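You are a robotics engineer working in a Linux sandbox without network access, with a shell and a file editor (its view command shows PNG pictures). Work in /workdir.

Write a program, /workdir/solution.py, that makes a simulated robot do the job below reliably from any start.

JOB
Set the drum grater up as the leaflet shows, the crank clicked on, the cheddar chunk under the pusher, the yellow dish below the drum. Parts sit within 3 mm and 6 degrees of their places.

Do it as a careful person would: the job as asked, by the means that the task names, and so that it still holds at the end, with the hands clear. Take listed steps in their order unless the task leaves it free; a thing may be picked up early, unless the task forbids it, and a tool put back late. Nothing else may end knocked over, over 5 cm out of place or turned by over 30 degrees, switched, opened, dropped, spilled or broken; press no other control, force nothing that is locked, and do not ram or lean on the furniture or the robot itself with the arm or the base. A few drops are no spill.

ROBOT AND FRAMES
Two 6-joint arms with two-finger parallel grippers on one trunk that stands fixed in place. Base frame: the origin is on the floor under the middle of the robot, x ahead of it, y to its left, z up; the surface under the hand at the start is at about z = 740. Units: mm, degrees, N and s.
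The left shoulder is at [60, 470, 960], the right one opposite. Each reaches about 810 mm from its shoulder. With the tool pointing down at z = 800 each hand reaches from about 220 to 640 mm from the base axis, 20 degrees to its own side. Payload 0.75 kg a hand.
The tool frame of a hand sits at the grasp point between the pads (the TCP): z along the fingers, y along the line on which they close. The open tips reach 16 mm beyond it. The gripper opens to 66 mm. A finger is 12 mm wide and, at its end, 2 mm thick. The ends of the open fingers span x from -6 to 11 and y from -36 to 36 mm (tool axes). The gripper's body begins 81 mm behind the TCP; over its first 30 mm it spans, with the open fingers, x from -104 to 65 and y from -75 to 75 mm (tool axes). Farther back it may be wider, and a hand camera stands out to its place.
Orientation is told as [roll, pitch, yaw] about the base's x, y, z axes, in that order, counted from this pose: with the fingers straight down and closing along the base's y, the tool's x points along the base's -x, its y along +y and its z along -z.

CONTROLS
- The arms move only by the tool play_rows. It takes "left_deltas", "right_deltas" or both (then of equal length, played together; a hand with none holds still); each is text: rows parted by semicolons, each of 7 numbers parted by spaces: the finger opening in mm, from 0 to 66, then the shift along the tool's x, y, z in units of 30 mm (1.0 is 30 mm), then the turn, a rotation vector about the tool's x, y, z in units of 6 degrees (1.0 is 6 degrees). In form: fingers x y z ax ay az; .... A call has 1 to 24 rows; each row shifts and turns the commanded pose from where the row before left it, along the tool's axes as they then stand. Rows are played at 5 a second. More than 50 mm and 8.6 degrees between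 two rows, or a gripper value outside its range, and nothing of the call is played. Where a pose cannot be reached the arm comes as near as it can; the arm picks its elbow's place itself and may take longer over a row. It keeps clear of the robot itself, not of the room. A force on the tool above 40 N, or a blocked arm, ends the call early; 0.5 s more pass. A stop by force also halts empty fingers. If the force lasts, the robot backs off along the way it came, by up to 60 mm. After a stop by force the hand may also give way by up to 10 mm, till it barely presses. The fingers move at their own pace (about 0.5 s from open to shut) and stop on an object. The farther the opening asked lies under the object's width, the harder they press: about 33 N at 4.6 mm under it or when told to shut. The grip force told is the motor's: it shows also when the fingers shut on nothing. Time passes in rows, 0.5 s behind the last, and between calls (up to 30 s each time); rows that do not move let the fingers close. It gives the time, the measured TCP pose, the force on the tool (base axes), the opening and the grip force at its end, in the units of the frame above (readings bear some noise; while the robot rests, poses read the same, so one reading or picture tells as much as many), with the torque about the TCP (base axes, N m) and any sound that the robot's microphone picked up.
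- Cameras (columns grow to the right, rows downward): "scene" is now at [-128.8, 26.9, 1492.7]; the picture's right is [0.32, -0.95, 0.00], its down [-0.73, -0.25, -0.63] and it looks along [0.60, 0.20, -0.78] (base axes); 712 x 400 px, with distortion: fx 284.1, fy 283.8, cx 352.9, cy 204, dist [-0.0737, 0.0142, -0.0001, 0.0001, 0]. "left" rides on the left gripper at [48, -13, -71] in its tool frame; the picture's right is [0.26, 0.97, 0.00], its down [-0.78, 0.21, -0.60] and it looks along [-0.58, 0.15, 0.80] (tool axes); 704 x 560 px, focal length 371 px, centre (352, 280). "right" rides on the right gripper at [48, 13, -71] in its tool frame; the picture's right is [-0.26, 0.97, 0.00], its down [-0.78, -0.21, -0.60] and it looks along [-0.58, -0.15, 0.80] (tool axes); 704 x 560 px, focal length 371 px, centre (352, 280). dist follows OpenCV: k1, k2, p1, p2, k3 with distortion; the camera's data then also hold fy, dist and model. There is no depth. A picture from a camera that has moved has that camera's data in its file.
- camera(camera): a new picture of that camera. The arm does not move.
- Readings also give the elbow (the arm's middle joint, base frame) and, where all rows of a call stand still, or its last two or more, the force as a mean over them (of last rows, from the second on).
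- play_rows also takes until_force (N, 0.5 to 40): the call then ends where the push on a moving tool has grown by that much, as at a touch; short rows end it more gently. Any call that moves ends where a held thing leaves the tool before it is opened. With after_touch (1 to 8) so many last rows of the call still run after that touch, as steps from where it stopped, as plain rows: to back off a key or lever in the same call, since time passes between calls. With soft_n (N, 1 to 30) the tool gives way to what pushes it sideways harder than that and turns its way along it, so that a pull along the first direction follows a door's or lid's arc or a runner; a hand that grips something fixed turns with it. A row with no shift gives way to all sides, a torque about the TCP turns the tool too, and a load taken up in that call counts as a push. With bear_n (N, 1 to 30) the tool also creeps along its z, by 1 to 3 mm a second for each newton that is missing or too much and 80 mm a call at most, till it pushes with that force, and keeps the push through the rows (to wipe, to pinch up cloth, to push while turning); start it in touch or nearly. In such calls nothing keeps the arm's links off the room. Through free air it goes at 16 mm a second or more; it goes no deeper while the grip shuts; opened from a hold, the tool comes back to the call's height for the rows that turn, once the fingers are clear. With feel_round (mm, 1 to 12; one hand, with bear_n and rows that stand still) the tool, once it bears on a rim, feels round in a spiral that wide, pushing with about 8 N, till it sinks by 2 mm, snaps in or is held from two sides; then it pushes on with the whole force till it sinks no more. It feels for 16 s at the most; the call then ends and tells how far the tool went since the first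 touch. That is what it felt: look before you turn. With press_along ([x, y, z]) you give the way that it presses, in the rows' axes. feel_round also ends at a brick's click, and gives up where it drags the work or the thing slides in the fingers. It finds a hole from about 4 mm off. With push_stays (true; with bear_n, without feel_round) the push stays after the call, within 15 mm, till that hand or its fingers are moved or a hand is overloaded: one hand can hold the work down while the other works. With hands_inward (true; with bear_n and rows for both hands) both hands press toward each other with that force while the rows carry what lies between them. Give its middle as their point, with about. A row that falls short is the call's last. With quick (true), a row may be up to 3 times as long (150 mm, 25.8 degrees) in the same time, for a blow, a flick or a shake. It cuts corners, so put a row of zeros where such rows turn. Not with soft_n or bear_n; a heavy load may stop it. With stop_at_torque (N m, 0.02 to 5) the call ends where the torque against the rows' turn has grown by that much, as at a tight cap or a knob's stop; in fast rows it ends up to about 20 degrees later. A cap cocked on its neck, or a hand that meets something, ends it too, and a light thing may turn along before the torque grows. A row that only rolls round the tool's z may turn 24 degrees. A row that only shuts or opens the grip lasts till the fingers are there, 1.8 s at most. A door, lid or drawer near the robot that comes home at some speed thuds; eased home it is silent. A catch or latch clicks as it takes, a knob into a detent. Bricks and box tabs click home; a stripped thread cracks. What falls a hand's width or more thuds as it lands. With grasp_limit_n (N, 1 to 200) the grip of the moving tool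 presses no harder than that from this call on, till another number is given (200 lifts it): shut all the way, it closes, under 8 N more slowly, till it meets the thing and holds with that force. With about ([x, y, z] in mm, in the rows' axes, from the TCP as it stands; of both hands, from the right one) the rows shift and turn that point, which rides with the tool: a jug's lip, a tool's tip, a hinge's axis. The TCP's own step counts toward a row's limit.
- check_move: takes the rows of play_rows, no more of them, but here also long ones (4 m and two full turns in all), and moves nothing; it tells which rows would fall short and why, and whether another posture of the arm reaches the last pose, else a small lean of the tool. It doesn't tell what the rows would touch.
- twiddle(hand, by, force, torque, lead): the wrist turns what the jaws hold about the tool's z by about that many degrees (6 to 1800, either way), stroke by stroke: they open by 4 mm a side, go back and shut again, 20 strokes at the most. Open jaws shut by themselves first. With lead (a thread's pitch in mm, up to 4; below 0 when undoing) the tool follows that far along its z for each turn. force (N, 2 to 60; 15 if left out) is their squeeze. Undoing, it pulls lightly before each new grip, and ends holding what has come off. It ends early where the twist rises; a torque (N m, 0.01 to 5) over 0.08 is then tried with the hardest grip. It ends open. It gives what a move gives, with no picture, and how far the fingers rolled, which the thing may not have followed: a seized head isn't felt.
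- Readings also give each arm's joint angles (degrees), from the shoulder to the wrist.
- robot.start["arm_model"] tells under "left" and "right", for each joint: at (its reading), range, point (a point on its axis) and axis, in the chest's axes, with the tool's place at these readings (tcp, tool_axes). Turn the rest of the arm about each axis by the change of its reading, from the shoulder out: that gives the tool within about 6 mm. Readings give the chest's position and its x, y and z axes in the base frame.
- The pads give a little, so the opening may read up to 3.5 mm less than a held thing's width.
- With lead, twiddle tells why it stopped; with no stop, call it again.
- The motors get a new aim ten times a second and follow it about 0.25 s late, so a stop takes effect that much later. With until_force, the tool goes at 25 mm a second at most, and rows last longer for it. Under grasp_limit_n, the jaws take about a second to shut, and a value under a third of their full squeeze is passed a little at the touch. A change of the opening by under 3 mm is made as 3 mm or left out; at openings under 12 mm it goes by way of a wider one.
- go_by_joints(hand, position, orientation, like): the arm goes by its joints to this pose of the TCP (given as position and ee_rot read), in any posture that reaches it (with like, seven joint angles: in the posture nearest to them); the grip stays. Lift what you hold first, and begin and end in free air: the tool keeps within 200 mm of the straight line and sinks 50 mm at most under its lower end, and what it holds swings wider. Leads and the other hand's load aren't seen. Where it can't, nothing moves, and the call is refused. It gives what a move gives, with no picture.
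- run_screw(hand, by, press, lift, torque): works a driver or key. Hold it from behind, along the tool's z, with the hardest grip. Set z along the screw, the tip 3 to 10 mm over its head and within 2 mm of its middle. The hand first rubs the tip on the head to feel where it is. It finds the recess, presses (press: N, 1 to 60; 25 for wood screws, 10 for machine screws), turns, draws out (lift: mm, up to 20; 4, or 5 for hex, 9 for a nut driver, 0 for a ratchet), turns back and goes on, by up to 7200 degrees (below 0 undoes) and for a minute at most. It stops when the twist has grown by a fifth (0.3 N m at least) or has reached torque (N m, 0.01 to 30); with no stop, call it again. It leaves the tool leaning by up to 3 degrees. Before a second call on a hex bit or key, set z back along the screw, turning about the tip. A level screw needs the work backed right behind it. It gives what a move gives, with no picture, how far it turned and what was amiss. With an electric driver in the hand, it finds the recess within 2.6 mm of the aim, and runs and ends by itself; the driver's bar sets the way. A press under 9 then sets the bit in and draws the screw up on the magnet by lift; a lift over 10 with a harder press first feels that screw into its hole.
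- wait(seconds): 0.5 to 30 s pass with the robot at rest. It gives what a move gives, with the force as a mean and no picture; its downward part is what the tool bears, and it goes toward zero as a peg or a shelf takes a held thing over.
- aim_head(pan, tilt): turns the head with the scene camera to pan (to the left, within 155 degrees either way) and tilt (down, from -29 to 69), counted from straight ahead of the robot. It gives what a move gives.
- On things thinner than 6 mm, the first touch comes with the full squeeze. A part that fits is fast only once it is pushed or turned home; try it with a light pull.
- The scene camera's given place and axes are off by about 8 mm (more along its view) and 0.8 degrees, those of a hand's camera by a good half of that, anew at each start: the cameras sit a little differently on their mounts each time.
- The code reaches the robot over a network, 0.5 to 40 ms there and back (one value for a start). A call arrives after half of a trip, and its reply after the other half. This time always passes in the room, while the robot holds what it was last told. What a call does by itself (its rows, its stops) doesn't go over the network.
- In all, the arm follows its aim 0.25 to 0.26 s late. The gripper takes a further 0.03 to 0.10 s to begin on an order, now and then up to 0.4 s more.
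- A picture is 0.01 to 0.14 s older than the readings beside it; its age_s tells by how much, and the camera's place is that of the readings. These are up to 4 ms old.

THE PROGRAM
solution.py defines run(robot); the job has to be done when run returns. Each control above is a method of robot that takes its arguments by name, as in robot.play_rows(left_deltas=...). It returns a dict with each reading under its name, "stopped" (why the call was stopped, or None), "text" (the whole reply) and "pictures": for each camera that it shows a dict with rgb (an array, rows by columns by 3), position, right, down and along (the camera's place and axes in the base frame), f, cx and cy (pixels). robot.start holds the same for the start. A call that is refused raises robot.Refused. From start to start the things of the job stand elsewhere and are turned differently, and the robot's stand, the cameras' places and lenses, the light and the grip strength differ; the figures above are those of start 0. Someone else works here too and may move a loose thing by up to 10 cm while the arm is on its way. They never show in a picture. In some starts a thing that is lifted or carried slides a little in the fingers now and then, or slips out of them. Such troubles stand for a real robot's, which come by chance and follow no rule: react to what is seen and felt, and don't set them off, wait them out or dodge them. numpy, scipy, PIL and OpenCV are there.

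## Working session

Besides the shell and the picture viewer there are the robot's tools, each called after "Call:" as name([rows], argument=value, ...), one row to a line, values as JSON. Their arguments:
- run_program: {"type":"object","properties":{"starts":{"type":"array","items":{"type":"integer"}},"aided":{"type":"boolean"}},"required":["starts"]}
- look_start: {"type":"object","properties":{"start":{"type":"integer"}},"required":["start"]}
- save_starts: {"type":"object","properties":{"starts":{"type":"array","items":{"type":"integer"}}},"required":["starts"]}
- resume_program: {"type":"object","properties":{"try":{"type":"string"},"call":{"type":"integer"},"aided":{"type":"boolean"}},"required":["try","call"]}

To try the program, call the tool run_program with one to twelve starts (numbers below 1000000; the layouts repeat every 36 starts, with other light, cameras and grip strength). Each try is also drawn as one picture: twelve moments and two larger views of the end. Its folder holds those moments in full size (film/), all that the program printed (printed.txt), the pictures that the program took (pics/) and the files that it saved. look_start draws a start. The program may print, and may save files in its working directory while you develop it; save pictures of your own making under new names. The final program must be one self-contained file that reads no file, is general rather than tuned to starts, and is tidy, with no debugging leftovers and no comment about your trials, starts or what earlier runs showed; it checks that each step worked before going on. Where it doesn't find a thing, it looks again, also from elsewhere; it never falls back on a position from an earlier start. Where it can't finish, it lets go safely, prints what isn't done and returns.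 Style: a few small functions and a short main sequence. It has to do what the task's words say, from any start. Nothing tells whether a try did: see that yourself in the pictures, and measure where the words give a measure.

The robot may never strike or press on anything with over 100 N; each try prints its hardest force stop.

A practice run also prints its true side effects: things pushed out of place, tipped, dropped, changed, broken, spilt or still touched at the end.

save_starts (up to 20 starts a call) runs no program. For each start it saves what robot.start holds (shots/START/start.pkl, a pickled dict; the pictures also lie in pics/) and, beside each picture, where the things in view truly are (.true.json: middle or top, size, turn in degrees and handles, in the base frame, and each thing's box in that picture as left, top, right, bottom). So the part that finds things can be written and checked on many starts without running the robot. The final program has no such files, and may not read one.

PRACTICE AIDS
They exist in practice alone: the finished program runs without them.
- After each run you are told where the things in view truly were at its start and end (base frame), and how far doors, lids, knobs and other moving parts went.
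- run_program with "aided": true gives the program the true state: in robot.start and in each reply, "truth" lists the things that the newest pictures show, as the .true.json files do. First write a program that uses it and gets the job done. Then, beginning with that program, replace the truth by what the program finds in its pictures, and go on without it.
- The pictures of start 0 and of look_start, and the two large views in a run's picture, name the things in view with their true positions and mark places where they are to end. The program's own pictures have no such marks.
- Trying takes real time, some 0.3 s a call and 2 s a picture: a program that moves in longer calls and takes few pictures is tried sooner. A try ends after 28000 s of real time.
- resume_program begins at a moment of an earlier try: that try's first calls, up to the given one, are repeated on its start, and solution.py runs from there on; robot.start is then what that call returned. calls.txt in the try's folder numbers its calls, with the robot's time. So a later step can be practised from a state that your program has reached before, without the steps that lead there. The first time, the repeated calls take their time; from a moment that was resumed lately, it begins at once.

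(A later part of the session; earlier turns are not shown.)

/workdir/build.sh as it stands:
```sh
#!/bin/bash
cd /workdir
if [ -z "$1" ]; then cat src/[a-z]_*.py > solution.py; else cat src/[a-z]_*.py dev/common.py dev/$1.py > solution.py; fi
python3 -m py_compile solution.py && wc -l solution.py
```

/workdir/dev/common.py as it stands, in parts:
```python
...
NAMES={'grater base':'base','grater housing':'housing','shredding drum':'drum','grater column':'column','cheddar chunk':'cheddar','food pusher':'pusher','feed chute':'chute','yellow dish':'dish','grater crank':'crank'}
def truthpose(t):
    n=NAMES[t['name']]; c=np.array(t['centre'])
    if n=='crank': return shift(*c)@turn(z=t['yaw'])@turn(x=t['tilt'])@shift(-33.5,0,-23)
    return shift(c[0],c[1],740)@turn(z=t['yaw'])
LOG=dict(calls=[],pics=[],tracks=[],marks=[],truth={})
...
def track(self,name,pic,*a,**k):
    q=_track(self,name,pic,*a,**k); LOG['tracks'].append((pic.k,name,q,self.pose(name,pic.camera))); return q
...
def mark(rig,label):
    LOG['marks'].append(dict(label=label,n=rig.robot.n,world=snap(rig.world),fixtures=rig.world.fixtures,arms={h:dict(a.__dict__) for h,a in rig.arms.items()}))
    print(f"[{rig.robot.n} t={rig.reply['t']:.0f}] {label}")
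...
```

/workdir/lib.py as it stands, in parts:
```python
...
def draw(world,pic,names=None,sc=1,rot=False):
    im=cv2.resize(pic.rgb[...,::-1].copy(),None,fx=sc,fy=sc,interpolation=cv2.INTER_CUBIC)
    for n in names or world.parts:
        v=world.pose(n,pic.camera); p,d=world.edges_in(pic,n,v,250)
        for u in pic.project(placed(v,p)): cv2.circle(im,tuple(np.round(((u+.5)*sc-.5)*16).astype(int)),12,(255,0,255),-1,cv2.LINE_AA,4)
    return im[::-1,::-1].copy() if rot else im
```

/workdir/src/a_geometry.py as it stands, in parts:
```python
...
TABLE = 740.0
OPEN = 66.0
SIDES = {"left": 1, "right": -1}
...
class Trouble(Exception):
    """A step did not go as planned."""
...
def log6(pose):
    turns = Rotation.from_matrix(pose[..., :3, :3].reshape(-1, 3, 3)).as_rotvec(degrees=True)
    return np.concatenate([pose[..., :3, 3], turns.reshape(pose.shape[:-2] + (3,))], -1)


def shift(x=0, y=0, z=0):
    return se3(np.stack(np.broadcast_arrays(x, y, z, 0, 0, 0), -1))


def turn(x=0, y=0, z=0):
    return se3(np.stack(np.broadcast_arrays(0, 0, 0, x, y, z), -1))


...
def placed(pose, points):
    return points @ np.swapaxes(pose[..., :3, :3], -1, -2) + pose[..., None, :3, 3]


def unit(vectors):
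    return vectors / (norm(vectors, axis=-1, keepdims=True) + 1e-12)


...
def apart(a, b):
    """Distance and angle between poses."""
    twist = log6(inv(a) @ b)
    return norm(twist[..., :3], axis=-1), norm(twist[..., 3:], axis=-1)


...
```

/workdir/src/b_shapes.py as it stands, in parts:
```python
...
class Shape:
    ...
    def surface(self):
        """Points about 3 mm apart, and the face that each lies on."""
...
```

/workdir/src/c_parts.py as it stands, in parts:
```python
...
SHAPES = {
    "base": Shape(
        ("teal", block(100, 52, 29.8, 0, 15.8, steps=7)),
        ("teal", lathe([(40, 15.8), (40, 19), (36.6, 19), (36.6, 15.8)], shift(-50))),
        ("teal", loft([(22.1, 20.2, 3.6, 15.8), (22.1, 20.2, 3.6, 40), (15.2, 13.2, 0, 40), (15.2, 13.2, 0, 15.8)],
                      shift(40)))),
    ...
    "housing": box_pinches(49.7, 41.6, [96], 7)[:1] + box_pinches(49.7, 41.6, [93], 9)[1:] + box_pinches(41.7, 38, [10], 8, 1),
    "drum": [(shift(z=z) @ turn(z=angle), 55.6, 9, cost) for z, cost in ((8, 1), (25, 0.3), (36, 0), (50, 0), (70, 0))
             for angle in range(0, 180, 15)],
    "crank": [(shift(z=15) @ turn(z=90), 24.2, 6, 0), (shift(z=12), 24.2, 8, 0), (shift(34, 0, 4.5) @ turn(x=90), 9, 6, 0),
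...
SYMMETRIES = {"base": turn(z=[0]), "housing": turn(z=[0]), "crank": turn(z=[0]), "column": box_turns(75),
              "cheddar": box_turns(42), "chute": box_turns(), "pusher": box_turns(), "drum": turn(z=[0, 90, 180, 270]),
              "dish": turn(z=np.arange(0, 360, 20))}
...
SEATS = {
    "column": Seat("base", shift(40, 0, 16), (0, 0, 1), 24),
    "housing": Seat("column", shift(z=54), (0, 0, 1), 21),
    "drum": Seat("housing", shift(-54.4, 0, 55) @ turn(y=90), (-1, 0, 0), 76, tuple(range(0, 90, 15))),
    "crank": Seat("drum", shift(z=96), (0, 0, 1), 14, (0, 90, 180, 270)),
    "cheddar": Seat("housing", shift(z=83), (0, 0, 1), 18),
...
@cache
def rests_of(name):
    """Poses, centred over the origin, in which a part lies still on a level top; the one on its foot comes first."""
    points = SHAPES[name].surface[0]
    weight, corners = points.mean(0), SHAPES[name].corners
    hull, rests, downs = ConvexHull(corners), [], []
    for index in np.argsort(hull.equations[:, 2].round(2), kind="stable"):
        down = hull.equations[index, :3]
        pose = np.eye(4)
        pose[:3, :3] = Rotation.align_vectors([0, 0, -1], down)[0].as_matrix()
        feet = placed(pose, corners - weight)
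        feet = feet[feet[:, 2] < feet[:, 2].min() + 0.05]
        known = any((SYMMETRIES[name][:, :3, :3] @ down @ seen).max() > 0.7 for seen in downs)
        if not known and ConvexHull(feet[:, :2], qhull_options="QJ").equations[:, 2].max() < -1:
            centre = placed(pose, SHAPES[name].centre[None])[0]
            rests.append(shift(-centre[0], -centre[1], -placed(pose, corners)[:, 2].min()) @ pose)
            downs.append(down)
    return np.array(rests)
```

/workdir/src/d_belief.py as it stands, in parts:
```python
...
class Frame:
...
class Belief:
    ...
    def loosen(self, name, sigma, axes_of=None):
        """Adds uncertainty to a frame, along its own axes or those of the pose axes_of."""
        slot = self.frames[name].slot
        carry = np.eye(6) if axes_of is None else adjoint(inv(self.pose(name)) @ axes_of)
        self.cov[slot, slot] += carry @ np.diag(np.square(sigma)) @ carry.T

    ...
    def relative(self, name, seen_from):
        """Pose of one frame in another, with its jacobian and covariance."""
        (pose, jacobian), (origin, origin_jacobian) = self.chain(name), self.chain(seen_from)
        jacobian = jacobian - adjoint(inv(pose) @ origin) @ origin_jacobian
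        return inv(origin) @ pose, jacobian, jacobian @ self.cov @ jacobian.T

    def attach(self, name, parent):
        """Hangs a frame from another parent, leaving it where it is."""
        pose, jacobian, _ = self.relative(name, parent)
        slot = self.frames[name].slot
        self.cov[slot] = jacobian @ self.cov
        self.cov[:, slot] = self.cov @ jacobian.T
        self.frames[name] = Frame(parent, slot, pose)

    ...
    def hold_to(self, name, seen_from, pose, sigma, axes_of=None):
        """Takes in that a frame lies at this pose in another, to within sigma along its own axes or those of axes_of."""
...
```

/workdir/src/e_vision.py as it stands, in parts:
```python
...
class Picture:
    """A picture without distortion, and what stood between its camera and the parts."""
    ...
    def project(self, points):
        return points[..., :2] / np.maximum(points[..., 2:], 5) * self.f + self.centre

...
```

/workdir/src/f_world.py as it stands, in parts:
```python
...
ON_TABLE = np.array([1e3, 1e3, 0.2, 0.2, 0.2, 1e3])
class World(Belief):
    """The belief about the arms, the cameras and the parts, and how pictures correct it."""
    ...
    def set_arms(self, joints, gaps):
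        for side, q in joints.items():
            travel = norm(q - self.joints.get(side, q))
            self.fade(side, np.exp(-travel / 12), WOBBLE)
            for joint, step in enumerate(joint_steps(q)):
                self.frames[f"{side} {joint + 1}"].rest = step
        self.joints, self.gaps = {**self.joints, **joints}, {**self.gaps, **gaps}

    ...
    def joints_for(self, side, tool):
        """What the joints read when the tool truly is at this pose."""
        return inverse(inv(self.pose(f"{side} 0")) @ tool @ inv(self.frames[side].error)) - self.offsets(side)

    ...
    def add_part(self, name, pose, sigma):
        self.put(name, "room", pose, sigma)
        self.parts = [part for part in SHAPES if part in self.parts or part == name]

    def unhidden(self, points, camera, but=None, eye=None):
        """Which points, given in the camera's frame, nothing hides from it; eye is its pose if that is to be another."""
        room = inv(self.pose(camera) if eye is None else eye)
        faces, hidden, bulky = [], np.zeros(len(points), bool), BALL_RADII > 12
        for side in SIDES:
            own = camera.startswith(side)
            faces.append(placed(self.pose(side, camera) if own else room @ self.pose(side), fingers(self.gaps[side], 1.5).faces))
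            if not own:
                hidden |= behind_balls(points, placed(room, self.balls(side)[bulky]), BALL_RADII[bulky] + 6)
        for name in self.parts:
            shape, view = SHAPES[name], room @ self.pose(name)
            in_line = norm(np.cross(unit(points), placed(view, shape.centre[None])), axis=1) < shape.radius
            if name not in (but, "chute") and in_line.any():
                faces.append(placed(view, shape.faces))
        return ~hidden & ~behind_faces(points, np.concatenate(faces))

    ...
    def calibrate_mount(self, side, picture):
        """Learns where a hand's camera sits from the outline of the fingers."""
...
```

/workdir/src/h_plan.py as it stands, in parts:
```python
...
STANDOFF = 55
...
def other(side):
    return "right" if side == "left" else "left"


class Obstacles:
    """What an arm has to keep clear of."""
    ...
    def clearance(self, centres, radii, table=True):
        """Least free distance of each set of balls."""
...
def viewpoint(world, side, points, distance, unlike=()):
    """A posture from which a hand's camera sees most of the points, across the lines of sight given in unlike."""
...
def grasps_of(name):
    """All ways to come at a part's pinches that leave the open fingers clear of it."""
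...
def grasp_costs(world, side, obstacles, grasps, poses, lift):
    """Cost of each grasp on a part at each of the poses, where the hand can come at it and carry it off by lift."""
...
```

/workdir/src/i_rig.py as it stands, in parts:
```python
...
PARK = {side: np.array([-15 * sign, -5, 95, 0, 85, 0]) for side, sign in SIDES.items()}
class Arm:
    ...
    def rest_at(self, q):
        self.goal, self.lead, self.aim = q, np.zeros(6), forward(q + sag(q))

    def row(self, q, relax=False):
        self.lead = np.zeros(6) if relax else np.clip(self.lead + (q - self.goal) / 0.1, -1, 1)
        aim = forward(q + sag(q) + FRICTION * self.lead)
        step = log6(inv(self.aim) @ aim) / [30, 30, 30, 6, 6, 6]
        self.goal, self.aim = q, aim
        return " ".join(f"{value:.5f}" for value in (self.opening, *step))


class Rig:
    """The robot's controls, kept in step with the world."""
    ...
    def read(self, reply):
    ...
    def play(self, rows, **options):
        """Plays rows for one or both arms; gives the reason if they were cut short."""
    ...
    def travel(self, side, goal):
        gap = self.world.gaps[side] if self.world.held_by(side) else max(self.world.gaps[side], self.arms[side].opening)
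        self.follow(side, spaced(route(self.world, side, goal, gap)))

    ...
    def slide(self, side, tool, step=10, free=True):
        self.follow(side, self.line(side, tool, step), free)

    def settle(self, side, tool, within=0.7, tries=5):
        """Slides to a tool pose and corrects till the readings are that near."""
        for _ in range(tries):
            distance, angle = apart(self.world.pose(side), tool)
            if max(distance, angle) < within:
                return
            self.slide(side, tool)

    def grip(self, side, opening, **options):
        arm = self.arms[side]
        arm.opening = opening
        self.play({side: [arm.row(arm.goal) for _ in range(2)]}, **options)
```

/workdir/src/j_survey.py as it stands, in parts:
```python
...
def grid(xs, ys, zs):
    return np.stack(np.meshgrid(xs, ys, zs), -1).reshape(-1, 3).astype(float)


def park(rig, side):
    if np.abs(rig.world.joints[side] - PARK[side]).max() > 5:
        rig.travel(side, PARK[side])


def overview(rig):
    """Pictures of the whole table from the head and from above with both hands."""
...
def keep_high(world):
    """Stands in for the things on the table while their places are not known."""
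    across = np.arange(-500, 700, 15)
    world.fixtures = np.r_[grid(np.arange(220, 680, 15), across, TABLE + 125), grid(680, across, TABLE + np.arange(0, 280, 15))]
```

```bash
cd /workdir; python3 - <<'E'
s=open('src/c_parts.py').read()
a=s.index('@cache\ndef rests_of')
s=s[:a]+'''@cache
def rests_of(name):
    """Poses, centred over the origin, in which a part lies still on a level top; the one on its foot comes first."""
    shape, found = SHAPES[name], []
    corners = shape.corners - shape.surface[0].mean(0)
    for down in np.unique(ConvexHull(corners).equations[:, :3].round(4), axis=0):
        pose = np.eye(4)
        pose[:3, :3] = Rotation.align_vectors([0, 0, -1], down)[0].as_matrix()
        feet = placed(pose, corners)
        height = -feet[:, 2].min()
        margin = -ConvexHull(feet[feet[:, 2] < 0.3 - height, :2], qhull_options="QJ").equations[:, 2].max()
        centre = placed(pose, shape.centre[None])[0]
        found.append((margin / height + (down[2] < -0.999), down, shift(-centre[0], -centre[1], -placed(pose, shape.corners)[:, 2].min()) @ pose))
    rests = []
    for steadiness, down, pose in sorted(found, key=lambda entry: -entry[0]):
        if steadiness > 0.09 and all((SYMMETRIES[name][:, :3, :3] @ down @ rest[2, :3]).min() > -0.7 for rest in rests):
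            rests.append(pose)
    return np.array(rests)


'''
open('src/c_parts.py','w').write(s)
E
cat >> src/h_plan.py <<'E'
UP = np.array([0, 0, 40.0])


def seat_poses(host_pose, name):
    """All poses in which a part sits right in its host, and the way out of them."""
    seat = SEATS[name]
    poses = host_pose @ seat.pose @ turn(z=seat.spins)[:, None] @ SYMMETRIES[name]
    return poses.reshape(-1, 4, 4), host_pose[:3, :3] @ seat.out


def free_spots(world, name, obstacles, count=10):
    """Places on the table, spread out but near the middle, with room for a part."""
    spots = world.table_spots
    reach = SHAPES[name].radius + 12
    room = obstacles.clearance(spots[:, None, :] + np.outer([15, 50], [0, 0, 1]), 0, table=False)
    costs = norm(spots[:, :2] - [370, 0], axis=1) / 150 + (75 - np.minimum(room, 75)) / 15 + np.where(room < reach, np.inf, 0)
    chosen = []
    while len(chosen) < count and np.isfinite(costs).any():
        chosen.append(spots[np.argmin(costs)])
        costs[norm(spots - chosen[-1], axis=1) < 60] = np.inf
    return np.array(chosen).reshape(-1, 3)


def stopovers(world, name, obstacles):
    """Poses on the table where a part can be put down to take it anew, and a cost for each."""
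    rests = rests_of(name)
    same = (SYMMETRIES[name][:, :3, :3] @ world.pose(name)[2, :3] @ rests[:, 2, :3].T).max(0) > 0.7
    spots = shift(*free_spots(world, name, obstacles).T)
    poses = spots[:, None, None] @ turn(z=np.arange(0, 360, 30))[:, None] @ rests
    costs = np.where(same | (np.arange(len(rests)) == 0), 0, 6) + 0.1 * np.arange(len(spots))[:, None, None]
    return poses.reshape(-1, 4, 4), np.broadcast_to(costs, poses.shape[:3]).ravel()


@dataclass
class Transfer:
    """One hand takes a part by a grasp and brings it to a pose, which is a goal or a stopover."""
    side: str
    grasp: Grasp
    pose: np.ndarray
    final: bool


def plan_transfer(world, name, goals, lift, goal_costs=0.0, pick_lift=UP):
    """The first move of the cheapest series that brings a part to one of the goals."""
    grasps, sides = grasps_of(name), list(SIDES)
    around = Obstacles(world, [name])

    def costs_at(poses, way):
        return np.array([grasp_costs(world, side, around, grasps, poses, way) for side in sides]) + grasps.cost / 2

    pick = costs_at(world.pose(name)[None], pick_lift)[:, 0]
    poses, ends = goals, costs_at(goals, lift) + np.reshape(goal_costs, (-1, 1))
    if (pick + ends.min(1)).min() > ends.min() + 5 or np.isinf(ends.min()):
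        stops, stop_costs = stopovers(world, name, around)
        at_stops, direct = costs_at(stops, UP), ends
        for _ in range(3):
            onward = (at_stops + ends.min(1)[:, None]).min((0, 2), initial=np.inf) + stop_costs + 3
            poses, ends = np.r_[goals, stops], np.concatenate([direct, at_stops + onward[:, None]], 1)
    total = pick[:, None] + ends
    if np.isinf(total.min()):
        raise Trouble(f"no way to take the {name} and bring it there")
    side, end, grasp = np.unravel_index(total.argmin(), total.shape)
    return Transfer(sides[side], grasps[grasp], poses[end], end < len(goals))


E
cat >> lib.py <<'E'
def layout(s):
    th={}
    for c in ('scene','left','right'):
        for t in json.load(open(f'/workdir/shots/{s}/pics/000_{c}.true.json'))['things']: th[t['name']]=t
    return th
E
cat > t.py <<'E'
from lib import *
for n in SHAPES: print(n,rests_of(n)[:,2,:].round(2).tolist())
def study(B):
    w=World(); w.set_arms(PARK,{h:66 for h in SIDES}); w.add_part('base',B,[1]*6); out=[]
    for n,s in SEATS.items():
        P,o=seat_poses(w.pose(s.host),n); ob=Obstacles(w); g=grasps_of(n)
        c=[(grasp_costs(w,h,ob,g,P[:(1 if n in('drum','dish') else 9)],o*(s.depth+25)*(.4 if n=='drum' else 1))+g.cost/2).min() for h in SIDES]
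        out.append(f"{n[:3]} {c[0]:4.1f} {c[1]:4.1f}"); w.add_part(n,P[0],[1]*6)
    return ' | '.join(out)
for yaw in (90,60,0,180):
  for x,y in ((400,0),(450,0),(490,0),(530,0),(570,0),(450,80),(450,-80),(490,80),(490,-80),(530,80),(530,-80)):
    if yaw!=90 and y: continue
    print(yaw,x,y,study(shift(x,y,740)@turn(z=yaw)@shift(-40)))
E
time python3 t.py
```

```text
base [[0.0, 0.0, 1.0, 0.0], [0.19, 0.0, -0.98, 35.84]]
housing [[0.0, 0.0, 1.0, 0.0], [-1.0, 0.0, 0.0, 40.0], [1.0, 0.0, 0.0, 40.0], [-0.0, 0.0, -1.0, 101.0], [0.0, 0.96, 0.26, 18.33], [0.0, -0.96, 0.26, 18.33]]
dish [[0.0, 0.0, 1.0, 0.0], [-0.0, 0.0, -1.0, 43.0], [-0.46, 0.86, 0.2, 33.22]]
drum [[0.0, 0.0, 1.0, 0.0], [-0.63, 0.77, 0.0, 27.67]]
crank [[0.0, 0.0, 1.0, 0.0], [-0.05, -1.0, 0.05, 12.26], [-0.05, 1.0, 0.05, 12.26], [0.35, 0.0, -0.94, 21.95]]
cheddar [[0.0, 0.0, 1.0, 0.0], [0.0, 1.0, 0.0, 14.2], [1.0, 0.0, 0.0, 18.4]]
pusher [[0.0, 0.0, 1.0, 0.0], [0.0, -0.99, 0.11, 15.96], [-0.0, 0.0, -1.0, 66.0], [0.99, 0.0, 0.1, 20.09]]
column [[0.0, 0.0, 1.0, 0.0], [0.0, 1.0, 0.0, 13.0], [-1.0, 0.0, 0.0, 15.0]]
chute [[0.0, 0.0, 1.0, 0.0], [0.0, -1.0, -0.08, 25.41], [-1.0, 0.0, -0.08, 29.4], [-0.0, 0.0, -1.0, 60.0]]
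90 400 0 col  0.0  0.0 | hou  0.0  0.0 | dru  inf  inf | cra  0.4  1.1 | che  0.2  0.2 | chu  0.0  0.0 | pus  0.0  0.0 | dis  inf  0.0
90 450 0 col  0.0  0.0 | hou  0.0  0.0 | dru  inf  inf | cra  0.4  2.3 | che  0.2  0.2 | chu  0.0  0.0 | pus  0.0  0.0 | dis  inf  0.0
90 490 0 col  0.1  0.1 | hou  0.0  0.0 | dru  inf  inf | cra  0.4  2.7 | che  0.2  0.2 | chu  0.0  0.0 | pus  0.0  0.0 | dis  inf  0.0
90 530 0 col  1.1  1.1 | hou  0.1  0.1 | dru  inf  inf | cra  0.5  3.2 | che  0.3  0.3 | chu  0.1  0.1 | pus  0.1  0.1 | dis  inf  0.0
90 570 0 col  inf  inf | hou  0.8  0.8 | dru  inf  inf | cra  0.8  inf | che  0.8  0.8 | chu  0.5  0.5 | pus  0.4  0.4 | dis  inf  0.0
90 450 80 col  0.0  0.7 | hou  0.0  0.0 | dru  inf  inf | cra  0.4  4.3 | che  0.2  0.2 | chu  0.0  0.0 | pus  0.0  0.1 | dis  0.5  0.0
90 450 -80 col  0.7  0.0 | hou  0.0  0.0 | dru  inf  inf | cra  0.5  0.6 | che  0.2  0.2 | chu  0.0  0.0 | pus  0.1  0.0 | dis  inf  0.0
90 490 80 col  0.0  inf | hou  0.0  0.5 | dru  inf  inf | cra  0.4  inf | che  0.2  0.5 | chu  0.0  0.3 | pus  0.0  0.2 | dis  1.0  0.0
90 490 -80 col  inf  0.0 | hou  0.5  0.0 | dru  inf  inf | cra  0.5  1.2 | che  0.5  0.2 | chu  0.3  0.0 | pus  0.2  0.0 | dis  inf  0.0
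90 530 80 col  0.0  inf | hou  0.0  inf | dru  inf  inf | cra  0.4  inf | che  0.2  inf | chu  0.0  2.3 | pus  0.0  1.7 | dis  1.8  0.1
90 530 -80 col  inf  0.0 | hou  inf  0.0 | dru  inf  inf | cra  1.0  2.0 | che  inf  0.2 | chu  2.3  0.0 | pus  1.7  0.0 | dis  inf  0.0
60 400 0 col  0.0  0.0 | hou  0.0  0.1 | dru  inf  inf | cra  0.4  1.0 | che  0.2  0.4 | chu  0.0  0.0 | pus  0.0  0.0 | dis  0.2  0.0
60 450 0 col  0.2  0.3 | hou  0.8  0.0 | dru  inf  inf | cra  1.2  inf | che  0.4  0.4 | chu  0.0  0.0 | pus  0.1  0.3 | dis  0.2  0.0
60 490 0 col  0.1  0.1 | hou  1.6  0.1 | dru  inf  inf | cra  1.2  inf | che  0.7  0.7 | chu  0.3  0.3 | pus  0.0  0.1 | dis  0.4  0.0
60 530 0 col  0.7  0.7 | hou  1.9  0.5 | dru  inf  inf | cra  1.6  inf | che  0.7  0.6 | chu  0.2  0.2 | pus  0.3  0.3 | dis  0.9  0.0
60 570 0 col  1.5  1.3 | hou  2.6  0.3 | dru  inf  inf | cra  1.9  inf | che  0.7  0.8 | chu  0.5  0.6 | pus  1.2  0.7 | dis  inf  0.0
0 400 0 col  0.0  0.0 | hou  0.0  0.0 | dru  inf  inf | cra  1.3  1.3 | che  0.2  0.2 | chu  0.0  0.0 | pus  0.0  0.0 | dis  0.0  0.0
0 450 0 col  0.0  0.0 | hou  0.0  0.0 | dru  inf  inf | cra  2.0  2.0 | che  0.2  0.2 | chu  0.0  0.0 | pus  0.0  0.0 | dis  0.0  0.0
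0 490 0 col  0.1  0.1 | hou  0.0  0.0 | dru  inf  inf | cra  2.4  2.4 | che  0.2  0.2 | chu  0.0  0.0 | pus  0.0  0.0 | dis  0.0  0.0
0 530 0 col  1.1  1.1 | hou  0.1  0.1 | dru  inf  inf | cra  3.2  3.2 | che  0.3  0.3 | chu  0.1  0.1 | pus  0.1  0.1 | dis  0.0  0.0
0 570 0 col  inf  inf | hou  0.9  0.9 | dru  inf  inf | cra  inf  inf | che  0.8  0.8 | chu  0.5  0.5 | pus  0.4  0.4 | dis  0.0  0.0
180 400 0 col  0.0  0.0 | hou  0.0  0.0 | dru  inf  inf | cra  0.4  0.4 | che  0.2  0.2 | chu  0.0  0.0 | pus  0.0  0.0 | dis  0.5  0.5
180 450 0 col  0.0  0.0 | hou  0.0  0.0 | dru  inf  inf | cra  0.4  0.4 | che  0.2  0.2 | chu  0.0  0.0 | pus  0.0  0.0 | dis  1.8  1.8
180 490 0 col  0.1  0.1 | hou  0.0  0.0 | dru  inf  inf | cra  0.4  0.4 | che  0.2  0.2 | chu  0.0  0.0 | pus  0.0  0.0 | dis  inf  inf
180 530 0 col  1.1  1.1 | hou  0.1  0.1 | dru  inf  inf | cra  0.5  0.5 | che  0.3  0.3 | chu  0.1  0.1 | pus  0.1  0.1 | dis  inf  inf
180 570 0 col  inf  inf | hou  0.9  0.9 | dru  inf  inf | cra  0.5  0.5 | che  0.8  0.8 | chu  0.5  0.5 | pus  0.4  0.4 | dis  inf  inf
real	0m17.138s
user	0m17.093s
sys	0m0.103s
```

```bash
cd /workdir; python3 - <<'E'
s=open('src/c_parts.py').read()
s=s.replace('''    "drum": [(shift(z=z) @ turn(z=angle), 55.6, 9, cost) for z, cost in ((8, 1), (25, 0.3), (36, 0), (50, 0), (70, 0))
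             for angle in range(0, 180, 15)],''','''    "drum": [(shift(z=z) @ turn(z=angle), 55.6, tip, cost) for angle in range(0, 180, 15)
             for z, tip, cost in ((4, 4, 3), (22, 9, 0.6), (34, 9, 0), (48, 9, 0), (66, 9, 0))],''')
open('src/c_parts.py','w').write(s)
s=open('src/f_world.py').read()
s=s.replace('''    def unhidden(''','''    def take(self, name, side, grasp):
        """The shut fingers have centred the part between their pads."""
        pads = self.pose(side) @ shift(3, 0, 8)
        self.attach(name, side)
        self.loosen(name, [0.7, 3, 0.7, 2, 1.5, 2], pads)
        self.hold_to(name, side, inv(grasp.pose), [1e3, 0.4, 1e3, 1, 1e3, 1], pads)

    def set_down(self, name):
        """The part has been let go on the table and has settled in its nearest rest."""
        self.attach(name, "room")
        self.loosen(name, [2, 2, 2, 2, 2, 2], shift(*placed(self.pose(name), SHAPES[name].centre[None])[0]))
        self.stand(name)

    def stand(self, name):
        pose, shape = self.pose(name), SHAPES[name]
        ups = (rests_of(name)[:, None] @ SYMMETRIES[name])[..., 2, :3].reshape(-1, 3)
        up = pose[:3, :3] @ ups[np.argmax(ups @ pose[2, :3])]
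        if name == "drum" and abs(pose[2, 2]) < 0.7:
            up = unit([0, 0, 1] - pose[2, 2] * pose[:3, 2])
        centre = shift(*placed(pose, shape.centre[None])[0])
        level = centre @ turn(*np.degrees(np.cross(up, [0, 0, 1]))) @ inv(centre) @ pose
        level[2, 3] += TABLE - placed(level, shape.corners)[:, 2].min()
        self.hold_to(name, "room", level, ON_TABLE * (4 if name == "crank" else 1), centre)

    def unhidden(''')
open('src/f_world.py','w').write(s)
E
cat > src/k_skills.py <<'E'
# --------------------------------------------------------------------------------------------------------------- skills

SOFT = {"cheddar": 5}


def look(rig, camera, *first):
    """Takes a picture and fits all parts to it; gives the quality of each fit."""
    picture = rig.picture(camera)
    return {name: rig.world.track(name, picture) for name in dict.fromkeys([*first, *rig.world.parts])}


def watch(rig, side, points, distance, *first, unlike=()):
    """Looks at some points with a free hand."""
    rig.arms[side].opening = OPEN
    rig.travel(side, viewpoint(rig.world, side, points, distance, unlike))
    return look(rig, side, *first)


def pick(rig, name, side, grasp):
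    world = rig.world
    park(rig, other(side))
    rig.arms[side].opening = grasp.opening
    rig.travel(side, world.joints_for(side, world.pose(name) @ grasp.pose @ shift(z=-STANDOFF)))
    quality = look(rig, side, name)[name]
    if quality is not None and quality < 0.45:
        raise Trouble(f"the {name} is not where it was")
    rig.slide(side, world.pose(name) @ grasp.pose @ shift(z=-20))
    rig.settle(side, world.pose(name) @ grasp.pose, 1.5, 3)
    rig.grip(side, 0, grasp_limit_n=SOFT.get(name, 200))
    if not -6 < world.gaps[side] - grasp.width < 3:
        raise Trouble(f"the fingers missed the {name}")
    world.take(name, side, grasp)


def lift(rig, name, side, way):
    rig.slide(side, shift(*way) @ rig.world.pose(side))
    return look(rig, side, name)[name]


def tool_for(world, name, side, pose):
    return pose @ world.pose(side, name)


def carry(rig, name, side, pose):
    world = rig.world
    rig.travel(side, world.joints_for(side, tool_for(world, name, side, pose)))
    world.loosen(name, [1, 0.2, 1, 0.5, 2, 0.5], world.pose(side) @ shift(3, 0, 8))
    return look(rig, side, name)[name]


def withdraw(rig, side, grasp):
    rig.grip(side, grasp.opening)
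    rig.slide(side, rig.world.pose(side) @ shift(z=-STANDOFF))


def put_down(rig, name, side, grasp, pose):
    world = rig.world
    carry(rig, name, side, shift(*UP) @ pose)
    rig.slide(side, tool_for(world, name, side, shift(z=8) @ pose))
    rig.slide(side, tool_for(world, name, side, shift(z=-1) @ pose), 3)
    world.set_down(name)
    withdraw(rig, side, grasp)
    look(rig, side, name)


E
cat > dev/exp.py <<'E'
def setup(robot):
    rig=Rig(robot); w=rig.world; keep_high(w)
    for h in SIDES: w.calibrate_mount(h,rig.picture(h,robot.start['pictures'][h]))
    pics=overview(rig); now=(w.joints,w.gaps)
    for n,t in LOG['truth'].items():
        if n in NAMES: w.add_part(NAMES[n],truthpose(t),[2,2,2,2,2,2]); w.stand(NAMES[n])
    for p in pics:
        w.set_arms(p.joints,p.gaps)
        for n in w.parts: w.track(n,p)
    w.set_arms(*now)
    w.fixtures=grid(690,np.arange(-400,500,8),TABLE+np.arange(0,280,8))
    w.table_spots=grid(np.arange(320,540,20),np.arange(-160,200,20),TABLE)
    mark(rig,'surveyed'); return rig
def refind(rig,n):
    rig.picture('scene'); t=[t for k,t in LOG['truth'].items() if NAMES.get(k)==n][0]; rig.world.add_part(n,truthpose(t),[2]*6); rig.world.stand(n)
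def rel(w,n,local): return log6(inv(local)@w.pose(n,SEATS[n].host))
def fetch(rig,n,goals,way,costs=0.):
    w=rig.world
    for k in range(6):
        T=plan_transfer(w,n,goals,way,costs); print(n,T.side,T.final,'tilt',np.degrees(np.arccos(-(T.pose@T.grasp.pose)[2,2])).round(),'w',T.grasp.width,T.grasp.pose[:3,3])
        try: pick(rig,n,T.side,T.grasp)
        except Trouble as e: print(e); rig.grip(T.side,66); park(rig,T.side); refind(rig,n); continue
        q=lift(rig,n,T.side,UP); print(' gap',w.gaps[T.side],'q',q,'in hand',log6(inv(shift(3,0,8))@w.pose(n,T.side)@T.grasp.pose@shift(3,0,8)))
        if T.final: return T
        put_down(rig,n,T.side,T.grasp,T.pose); print(' put',log6(inv(T.pose)@w.pose(n)))
def align(rig,n,T,local,gap0=25):
    w=rig.world; s=SEATS[n]; side=T.side
    at=lambda d: w.pose(s.host)@shift(*np.multiply(s.out,s.depth+d))@local
    print(' carry q',carry(rig,n,side,at(gap0)))
    rig.slide(side,tool_for(w,n,side,at(8)))
    pts=placed(w.pose(n),SHAPES[n].surface[0]); o=w.pose(s.host)[:3,:3]@s.out; lead=pts[pts@o<(pts@o).min()+10][:60]
    Q=watch(rig,other(side),lead,150,s.host,n,unlike=[unit(lead.mean(0)-w.pose(side+' camera')[:3,3])]); print(' obs',Q[n],Q[s.host],rel(w,n,local))
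    Q=look(rig,side,s.host,n); print(' own',Q[n],Q[s.host],rel(w,n,local),np.sqrt(np.diag(w.relative(n,s.host)[2])))
    return at
def feel(rig,n,side,local,**kw):
    w=rig.world; s=SEATS[n]; a=rig.arms[side]; d=w.pose(side)[:3,:3].T@w.pose(s.host)[:3,:3]@-np.array(s.out,float); t=rig.reply['t']
    st=rig.play({side:[a.row(a.goal,True) for _ in range(kw.pop('n',5))]},press_along=[round(float(x),4) for x in d],**kw); a.rest_at(w.joints[side])
    print(' feel',round(rig.reply['t']-t,1),st,rel(w,n,local),rig.reply[side+'_force'],[l for l in rig.reply['text'].split('\n') if not l.startswith(('left_','right_','t:','chest','head'))])
def seated(rig,n,T,local):
    w=rig.world; s=SEATS[n]; side=T.side
    w.loosen(n,[1,1,1,1,1,1],w.pose(side)); Q=look(rig,other(side),s.host,n); look(rig,side,s.host,n); print(' in',Q[n],rel(w,n,local))
    w.attach(n,s.host); w.loosen(n,[1,1,2,1,1,1]); withdraw(rig,side,T.grasp)
    Q=look(rig,other(side),s.host,n); Q2=look(rig,side,s.host,n); print(' released',Q[n],Q2[n],rel(w,n,local)); mark(rig,n)
E
cat > dev/e1.py <<'E'
def dev(robot):
    rig=setup(robot); w=rig.world
    for n in ('column','housing','cheddar','chute','pusher'):
        s=SEATS[n]; goals,out=seat_poses(w.pose(s.host),n)
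        T=fetch(rig,n,goals,out*(s.depth+25)); local=inv(w.pose(s.host))@T.pose
        local=min(seat_poses(np.eye(4),n)[0],key=lambda M:apart(M,local)[1])
        at=align(rig,n,T,local); rig.settle(T.side,tool_for(w,n,T.side,at(2)),1,3); print(' pre',rel(w,n,local)); mark(rig,n+' aligned')
        if n=='cheddar': rig.slide(T.side,tool_for(w,n,T.side,at(-15)),3,False)
        else: feel(rig,n,T.side,local,bear_n=10,feel_round=3)
        seated(rig,n,T,local)
        if n=='cheddar': break
E
sed -i 's#dev/common.py dev/$1.py#dev/common.py dev/exp.py dev/$1.py#' build.sh; sed -i "s/('column','housing','cheddar','chute','pusher')/('column','housing')/" dev/e1.py; ./build.sh e1
```

```text
1214 solution.py
```

Call:
run_program(starts=[59,54,51], aided=true)

```text
start 59: the program ran to its end; ended at 176 s after 75 calls; force stops 0; side effects: none; picture: runs/011_start59/film.png
truly, at the start (base frame, mm): grater base middle [474.0, -38.0, 760.0], turned 91.0 degrees; grater column middle [333.0, -87.0, 777.0], turned -33.0 degrees; grater housing middle [519.0, 167.0, 790.0], turned -139.0 degrees; shredding drum middle [373.0, 195.0, 795.0], turned 154.0 degrees; cheddar chunk middle [400.0, -173.0, 761.0], turned 10.0 degrees; feed chute middle [488.0, -272.0, 770.0], turned 166.0 degrees; food pusher middle [309.0, -303.0, 773.0], turned -72.0 degrees; yellow dish middle [310.0, 58.0, 761.0], turned -79.0 degrees; grater crank middle [302.0, -193.0, 752.0], turned 12.0 degrees; cinnamon tin middle [385.0, 270.0, 748.0], turned 0.0 degrees; yellow mailer right inner wall middle [340.0, 377.0, 741.0], turned to 0.0 degrees (shut 90.0, open 0.0); yellow mailer right wall top middle [340.0, 409.0, 741.0], turned to 0.0 degrees (shut 90.0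, open 0.0); leaflet middle [709.0, -31.0, 873.0], turned -86.0 degrees; yellow mailer right outer wall middle [340.0, 442.0, 741.0], turned to -0.0 degrees (shut 90.0, open 0.0); yellow mailer right back ear middle [422.0, 452.0, 741.0], turned to 0.0 degrees (shut 90.0, open 0.0); yellow mailer right front ear middle [258.0, 451.0, 741.0], turned to -0.0 degrees (shut 90.0, open 0.0)
truly, at the end (base frame, mm): grater base middle [474.0, -38.0, 760.0], turned 91.0 degrees; grater column middle [473.0, 2.0, 793.0], turned 91.0 degrees; grater housing middle [473.0, 1.0, 861.0], turned 91.0 degrees; shredding drum middle [373.0, 195.0, 795.0], turned 154.0 degrees; cheddar chunk middle [400.0, -173.0, 761.0], turned 10.0 degrees; feed chute middle [488.0, -272.0, 770.0], turned 166.0 degrees; food pusher middle [309.0, -303.0, 773.0], turned -72.0 degrees; yellow dish middle [310.0, 58.0, 761.0], turned -79.0 degrees; grater crank middle [302.0, -193.0, 752.0], turned 12.0 degrees; leaflet middle [709.0, -31.0, 873.0], turned -86.0 degrees; cinnamon tin middle [385.0, 270.0, 748.0], turned 0.0 degrees; yellow mailer right inner wall middle [340.0, 377.0, 741.0], turned to 0.0 degrees (shut 90.0, open 0.0); yellow mailer right wall top middle [340.0, 409.0, 741.0], turned to 0.0 degrees (shut 90.0, open 0.0); yellow mailer right back ear middle [422.0, 452.0, 741.0], turned to 0.0 degrees (shut 90.0, open 0.0); yellow mailer right lid wing middle [506.0, 462.0, 741.0], turned to 0.0 degrees (shut 90.0, open 0.0)
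truly, parts that move: yellow mailer right inner wall turns from 90 (shut) to 0 (open) degrees: 0 at the start, 0 to 0 on the way, 0 at the end; yellow mailer right wall top turns from 90 (shut) to 0 (open) degrees: 0 at the start, 0 to 0 on the way, 0 at the end; yellow mailer right outer wall turns from 90 (shut) to 0 (open) degrees: -0 at the start, -0 to -0 on the way, -0 at the end; yellow mailer right back ear turns from 90 (shut) to 0 (open) degrees: 0 at the start, 0 to 0 on the way, 0 at the end; yellow mailer right front ear turns from 90 (shut) to 0 (open) degrees: -0 at the start, -0 to -0 on the way, -0 at the end; yellow mailer right lid wing turns from 90 (shut) to 0 (open) degrees: 0 at the start, 0 to 0 on the way, 0 at the end; yellow mailer front wall turns from 90 (shut) to 0 (open) degrees: 0 at the start, 0 to 0 on the way, 0 at the end; yellow mailer lid turns from 90 (shut) to 0 (open) degrees: -0 at the start, -0 to -0 on the way, -0 at the end
[24 t=69] surveyed
column right True tilt 45.0 w 26 [-0.71  0.   61.95]
 gap 24.8 q 0.9145455 in hand [-0.31  0.07 -1.36  0.44 -0.79 -0.15]
 carry q 0.8270594
 obs 0.86157674 0.8244684 [ 2.18 -1.49 29.4   0.13 -0.04  0.38]
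 own 0.8499383 None [ 2.15 -1.44 29.39  0.18 -0.1   0.35] [0.39 0.29 0.3  0.26 0.35 0.53]
 pre [-0.46  0.49 27.51 -0.12 -0.    0.34]
[42 t=104] column aligned
 feel 6.0 stopped in row 5 (right hand): it sank and bears again, or is held from two sides; the commanded pose is now the measured one [ 2.7  -0.48  0.63 -0.68 -0.44  0.17] [-2.2, -3.9, 2.9] ["right joints allow a turn about the tool's z of: [260.0, -90.0]", 'the right tool went since the first touch: [-0.7, 0.8, -22.9]', 'stopped in row 5 (right hand): it sank and bears again, or is held from two sides; the commanded pose is now the measured one']
 in 0.84698313 [ 0.18 -0.36  0.65 -0.2   1.68 -0.24]
 released 0.87094134 0.76648176 [-0.71 -0.25  0.46 -0.11  1.32  0.57]
[49 t=114] column
housing left True tilt 46.0 w 41.6 [  2.83  -0.   100.07]
 gap 41.6 q 0.94270325 in hand [-0.32 -0.1  -1.26  0.19  0.16  0.14]
 carry q 0.97190154
 obs 0.8794326 0.6191375 [-0.2  -0.63 28.75  0.08  0.22  0.4 ]
 own 0.98789257 None [-0.25 -0.52 28.81  0.1   0.21  0.36] [0.4  0.49 0.28 0.4  0.38 0.44]
 pre [-0.28  0.48 23.59  0.11  0.15 -0.13]
[68 t=153] housing aligned
 feel 19.3 None [-8.67 -1.85  0.51  0.12  1.65 -0.73] [-0.5, -1.7, 8.6] ["left joints allow a turn about the tool's z of: [90.0, -250.0]", 'the left tool went since the first touch: [0.0, -1.2, -1.9]']
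 in 0.8757764 [-1.6  -1.19  1.13  0.41 -2.77 -0.72]
 released 0.91071427 0.8243266 [-0.75  0.18  0.79 -0.56 -1.1  -0.67]
[75 t=176] housing

start 54: the program ran to its end; ended at 194 s after 79 calls; force stops 0; side effects: none; picture: runs/011_start54/film.png
truly, at the start (base frame, mm): grater base middle [463.0, 48.0, 760.0], turned -88.0 degrees; grater column middle [507.0, 302.0, 777.0], turned -36.0 degrees; grater housing middle [564.0, 226.0, 790.0], turned -178.0 degrees; shredding drum middle [450.0, 210.0, 795.0], turned -88.0 degrees; cheddar chunk middle [525.0, -109.0, 761.0], turned 83.0 degrees; feed chute middle [331.0, 67.0, 770.0], turned -166.0 degrees; food pusher middle [580.0, -218.0, 773.0], turned 136.0 degrees; yellow dish middle [315.0, 264.0, 761.0], turned -129.0 degrees; grater crank middle [356.0, -40.0, 752.0], turned 86.0 degrees; cinnamon tin middle [435.0, 370.0, 748.0], turned 0.0 degrees
truly, at the end (base frame, mm): grater base middle [463.0, 48.0, 760.0], turned -88.0 degrees; grater column middle [465.0, 81.0, 774.0], turned -85.0 degrees; grater housing middle [469.0, 0.0, 830.0], turned 91.0 degrees; shredding drum middle [450.0, 210.0, 795.0], turned -88.0 degrees; cheddar chunk middle [525.0, -109.0, 761.0], turned 83.0 degrees; feed chute middle [331.0, 67.0, 770.0], turned -166.0 degrees; food pusher middle [580.0, -218.0, 773.0], turned 136.0 degrees; yellow dish middle [315.0, 264.0, 761.0], turned -129.0 degrees; grater crank middle [356.0, -40.0, 752.0], turned 86.0 degrees; leaflet middle [749.0, 17.0, 873.0], turned -84.0 degrees; cinnamon tin middle [435.0, 370.0, 748.0], turned 0.0 degrees
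truly, parts that move: yellow mailer right inner wall turns from 90 (shut) to 0 (open) degrees: 0 at the start, 0 to 0 on the way, 0 at the end; yellow mailer right wall top turns from 90 (shut) to 0 (open) degrees: 0 at the start, 0 to 0 on the way, 0 at the end; yellow mailer right outer wall turns from 90 (shut) to 0 (open) degrees: -0 at the start, -0 to -0 on the way, -0 at the end; yellow mailer right back ear turns from 90 (shut) to 0 (open) degrees: 0 at the start, 0 to 0 on the way, 0 at the end; yellow mailer right front ear turns from 90 (shut) to 0 (open) degrees: -0 at the start, -0 to -0 on the way, -0 at the end; yellow mailer right lid wing turns from 90 (shut) to 0 (open) degrees: 0 at the start, 0 to 0 on the way, 0 at the end; yellow mailer front wall turns from 90 (shut) to 0 (open) degrees: 0 at the start, 0 to 0 on the way, 0 at the end
[24 t=70] surveyed
column left True tilt 30.0 w 30 [ 0.    4.6  58.96]
 gap 28.9 q 0.9207759 in hand [-0.1  -0.05 -1.01 -0.12 -0.68  0.28]
 carry q 0.7251984
 obs 0.82725656 0.8603066 [ 1.59  0.26 28.52 -0.38 -0.16 -0.03]
 own 0.70395494 0.7725457 [ 1.64  0.28 28.52 -0.49 -0.19  0.03] [0.8  0.4  0.26 0.39 0.68 0.33]
 pre [-2.33  0.56 25.35  0.07  0.28 -0.23]
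[44 t=112] column aligned
 feel 18.2 None [-7.02 -3.76 23.32 -2.14  2.01 -1.74] [-3.5, 1.3, 12.9] ["left joints allow a turn about the tool's z of: [70.0, -270.0]", 'the left tool went since the first touch: [-0.2, 0.4, -0.6]']
 in 0.8408941 [-7.32 -2.18 23.22 -0.61  2.28 -1.64]
 released 0.2402205 0.16361281 [-7.31 -2.23 23.24 -0.59  2.3  -1.61]
[51 t=134] column
housing left True tilt 32.0 w 41.6 [ 6.1   0.   97.56]
 gap 41.5 q 0.9329219 in hand [ 1.6   0.06 -1.73 -0.21  0.6  -0.15]
 carry q 0.92316943
 obs 0.8839386 0.15067604 [-0.16 -1.15 30.01 -0.22 -0.65 -0.21]
 own 0.92814255 None [-0.27 -1.12 29.87 -0.15 -0.62 -0.24] [1.86 1.86 2.03 1.11 1.31 1.09]
 pre [-0.45 -2.18 26.37 -0.32  0.14  0.38]
[72 t=178] housing aligned
 feel 12.6 None [  0.07  -2.49 -45.61  -0.92   0.52   0.64] [-1.2, 1.5, 1.5] ["left joints allow a turn about the tool's z of: [290.0, -50.0]"]
 in 0.7751479 [  0.25  -2.32 -46.14  -0.75   0.48   0.66]
 released 0.861875 0.9360367 [ -0.32  -1.99 -52.45   0.27  -2.25   0.59]
[79 t=194] housing

start 51: the program ran to its end; ended at 173 s after 76 calls; force stops 0; side effects: none; picture: runs/011_start51/film.png
truly, at the start (base frame, mm): grater base middle [488.0, 40.0, 760.0], turned -89.0 degrees; grater column middle [361.0, 92.0, 777.0], turned 131.0 degrees; grater housing middle [546.0, 244.0, 790.0], turned 116.0 degrees; shredding drum middle [441.0, 283.0, 795.0], turned -107.0 degrees; cheddar chunk middle [370.0, -7.0, 761.0], turned -49.0 degrees; feed chute middle [331.0, -136.0, 770.0], turned -110.0 degrees; food pusher middle [440.0, -116.0, 773.0], turned -102.0 degrees; yellow dish middle [324.0, 251.0, 761.0], turned -103.0 degrees; grater crank middle [588.0, 86.0, 752.0], turned -81.0 degrees; cinnamon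 tin middle [435.0, 370.0, 748.0], turned 0.0 degrees; yellow mailer right inner wall middle [391.0, 477.0, 741.0], turned to 0.0 degrees (shut 90.0, open 0.0); yellow mailer right wall top middle [391.0, 509.0, 741.0], turned to 0.0 degrees (shut 90.0, open 0.0); yellow mailer right outer wall middle [391.0, 542.0, 741.0], turned to -0.0 degrees (shut 90.0, open 0.0); yellow mailer right front ear middle [308.0, 551.0, 741.0], turned to -0.0 degrees (shut 90.0, open 0.0); yellow mailer right back ear middle [473.0, 551.0, 741.0], turned to 0.0 degrees (shut 90.0, open 0.0)
truly, at the end (base frame, mm): grater base middle [488.0, 40.0, 760.0], turned -89.0 degrees; grater column middle [489.0, 0.0, 793.0], turned 90.0 degrees; grater housing middle [489.0, 0.0, 861.0], turned 89.0 degrees; shredding drum middle [441.0, 283.0, 795.0], turned -107.0 degrees; cheddar chunk middle [370.0, -7.0, 761.0], turned -49.0 degrees; feed chute middle [331.0, -136.0, 770.0], turned -110.0 degrees; food pusher middle [440.0, -116.0, 773.0], turned -102.0 degrees; yellow dish middle [324.0, 251.0, 761.0], turned -103.0 degrees; grater crank middle [588.0, 86.0, 752.0], turned -81.0 degrees; leaflet middle [771.0, 33.0, 873.0], turned -83.0 degrees; cinnamon tin middle [435.0, 370.0, 748.0], turned 0.0 degrees
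truly, parts that move: yellow mailer right inner wall turns from 90 (shut) to 0 (open) degrees: 0 at the start, 0 to 0 on the way, 0 at the end; yellow mailer right wall top turns from 90 (shut) to 0 (open) degrees: 0 at the start, 0 to 0 on the way, 0 at the end; yellow mailer right outer wall turns from 90 (shut) to 0 (open) degrees: -0 at the start, -0 to -0 on the way, -0 at the end; yellow mailer right front ear turns from 90 (shut) to 0 (open) degrees: -0 at the start, -0 to -0 on the way, -0 at the end; yellow mailer right back ear turns from 90 (shut) to 0 (open) degrees: 0 at the start, 0 to 0 on the way, 0 at the end; yellow mailer right lid wing turns from 90 (shut) to 0 (open) degrees: 0 at the start, 0 to 0 on the way, 0 at the end; yellow mailer front wall turns from 90 (shut) to 0 (open) degrees: 0 at the start, 0 to 0 on the way, 0 at the end
[24 t=69] surveyed
column left True tilt 45.0 w 30 [ 0.    4.95 57.71]
 gap 28.8 q 0.8783099 in hand [-0.99  0.07  0.18  0.11  0.01  0.03]
 carry q 0.8936012
 obs 0.8642472 0.79949105 [-1.79 -0.3  32.68 -0.25  0.23 -0.51]
 own 0.9136816 0.7808404 [-1.76 -0.22 32.64 -0.24  0.16 -0.42] [0.56 0.28 0.25 0.27 0.5  0.32]
 pre [ 0.22  0.24 23.45  0.1  -0.19 -0.48]
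[43 t=102] column aligned
 feel 10.1 stopped in row 5 (left hand): it sank and bears again, or is held from two sides; the commanded pose is now the measured one [-0.66 -4.08 -0.28 -4.81  1.57 -0.85] [-0.6, -0.1, 1.9] ["left joints allow a turn about the tool's z of: [90.0, -250.0]", 'the left tool went since the first touch: [-2.3, 3.6, -24.6]', 'stopped in row 5 (left hand): it sank and bears again, or is held from two sides; the commanded pose is now the measured one']
 in 0.8398482 [-2.22 -1.8   0.96 -2.12  2.75 -0.96]
 released 0.8216786 0.7323032 [-2.81 -1.41  0.99 -1.57  2.69 -1.06]
[50 t=116] column
housing left True tilt 48.0 w 41.6 [  2.83  -0.   100.07]
 gap 41.5 q 0.9518186 in hand [-0.06  0.05 -0.63 -0.03  0.51 -0.08]
 carry q 0.9073066
 obs 0.912 0.5815414 [ 0.9  -2.99 30.32 -0.38  0.19  0.21]
 own 0.8886947 None [ 0.87 -2.89 30.35 -0.33  0.23  0.23] [0.39 0.47 0.29 0.37 0.41 0.41]
 pre [-0.03  0.33 23.55  0.05  0.06 -0.33]
[69 t=152] housing aligned
 feel 17.9 None [-7.55 -7.99 20.16 -1.12  1.92  1.1 ] [8.1, -5.0, 10.7] ["left joints allow a turn about the tool's z of: [100.0, -250.0]", 'the left tool went since the first touch: [1.8, -1.7, -1.6]']
 in 0.9339539 [-0.87 -7.35 20.77 -0.7  -1.99  1.24]
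 released 0.2812922 0.34198272 [-0.85 -7.39 20.76 -0.68 -1.99  1.23]
[76 t=173] housing
```

```bash
cd /workdir; cat >> lib.py <<'E'
def unsnap(w,s):
    w.__dict__.update({k:(v.copy() if hasattr(v,'copy') else v) for k,v in s.items()}); w.frames={n:Frame(*f) for n,f in s['frames'].items()}; return w
def rundir(r): return glob.glob(f'/workdir/runs/{r}*')[-1] if '/' not in r else r
def loadlog(r): return pickle.load(open(rundir(r)+'/log.pkl','rb'))
def loadpic(r,L,k):
    p=L['pics'][k]; w=unsnap(World(),p['world']); rgb=cv2.imread(f"{rundir(r)}/pics/{p['n']:03d}_{p['camera']}.png")[...,::-1].copy()
    pic=Picture(p['camera']+' camera',dict(p['shot'],rgb=rgb),w.joints,w.gaps); pic.n=p['n']; return w,pic
def sheet(ims,cols,out='/workdir/v/a.png'):
    H=max(i.shape[0] for i in ims);W=max(i.shape[1] for i in ims);rows=-(-len(ims)//cols); o=np.zeros((H*rows,W*cols,3),np.uint8)
    for k,i in enumerate(ims): o[k//cols*H:k//cols*H+i.shape[0],k%cols*W:k%cols*W+i.shape[1]]=i
    cv2.imwrite(out,o)
E
cat > show.py <<'E'
# show.py run n1,n2,... [part to centre on|-] [size] [cols] [raw]
from lib import *
r=sys.argv[1]; L=loadlog(r); part=sys.argv[3] if len(sys.argv)>3 else '-'; size=int(sys.argv[4]) if len(sys.argv)>4 else 400; cols=int(sys.argv[5]) if len(sys.argv)>5 else 3
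ns=[p['n'] for p in L['pics']]
if sys.argv[2]=='l':
    for k,p in enumerate(L['pics']): print(p['n'],p['camera'],' '.join(f'{n[:3]}{q:.2f}' for kk,n,q,_ in L['tracks'] if kk==k and q is not None))
    sys.exit()
a=sys.argv[2]; sel=[k for k,n in enumerate(ns) if (int(a.split('-')[0])<=n<=int(a.split('-')[1]) if '-' in a else n in list(map(int,a.split(','))))]
ims=[]
for k in sel:
    w,pic=loadpic(r,L,k); Q={}
    for kk,n,q,v in L['tracks']:
        if kk==k: w.add_part(n,w.pose(pic.camera)@v,[0]*6); Q[n]=q
    if part=='-': sc=size/560; im=draw(w,pic,None if len(sys.argv)<7 else [''][:0] or None,sc) if len(sys.argv)<7 else cv2.resize(pic.rgb[...,::-1].copy(),None,fx=sc,fy=sc); c=None
    else:
        P=placed(w.pose(part,pic.camera),SHAPES[part].centre[None])[0]; rad=SHAPES[part].radius*1.25*pic.f/max(P[2],80); sc=min(size/2/rad,4); c=pic.project(P)*sc
        im=draw(w,pic,None,sc) if len(sys.argv)<7 else cv2.resize(pic.rgb[...,::-1].copy(),None,fx=sc,fy=sc,interpolation=cv2.INTER_CUBIC)
    up=w.pose(pic.camera)[2,:2]; ang=np.degrees(np.arctan2(up[0],-up[1]))
    if c is None: c=np.array(im.shape[1::-1])/2; ang=np.round(ang/180)*180; out=im.shape[1::-1]
    else: out=(size,size)
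    M=cv2.getRotationMatrix2D(tuple(map(float,c)),float(ang),1); M[:,2]+=np.array(out)/2-c; im=cv2.warpAffine(im,M,out)
    cv2.putText(im,f"{pic.n} {pic.camera[0]} "+' '.join(f'{n[:3]}{q:.2f}' for n,q in Q.items() if q is not None and (part=='-' or n in(part,SEATS.get(part,SEATS['dish']).host))),(4,14),0,.45,(0,255,0),1,cv2.LINE_AA); ims.append(im)
sheet(ims,cols)
E
python3 show.py 011_start51 37-76 column 380 5
```

```text
[ WARN:0@0.260] global loadsave.cpp:275 findDecoder imread_('/workdir/runs/011_start51/pics/039_right.png'): can't open/read file: check file path/integrity
Traceback (most recent call last):
  File "/workdir/show.py", line 11, in <module>
    w,pic=loadpic(r,L,k); Q={}
          ~~~~~~~^^^^^^^
  File "/workdir/lib.py", line 29, in loadpic
    p=L['pics'][k]; w=unsnap(World(),p['world']); rgb=cv2.imread(f"{rundir(r)}/pics/{p['n']:03d}_{p['camera']}.png")[...,::-1].copy()
                                                      ~~~~~~~~~~~~~~~~~~~~~~~~~~~~~~~~~~~~~~~~~~~~~~~~~~~~~~~~~~~~~~^^^^^^^^^^
TypeError: 'NoneType' object is not subscriptable
```

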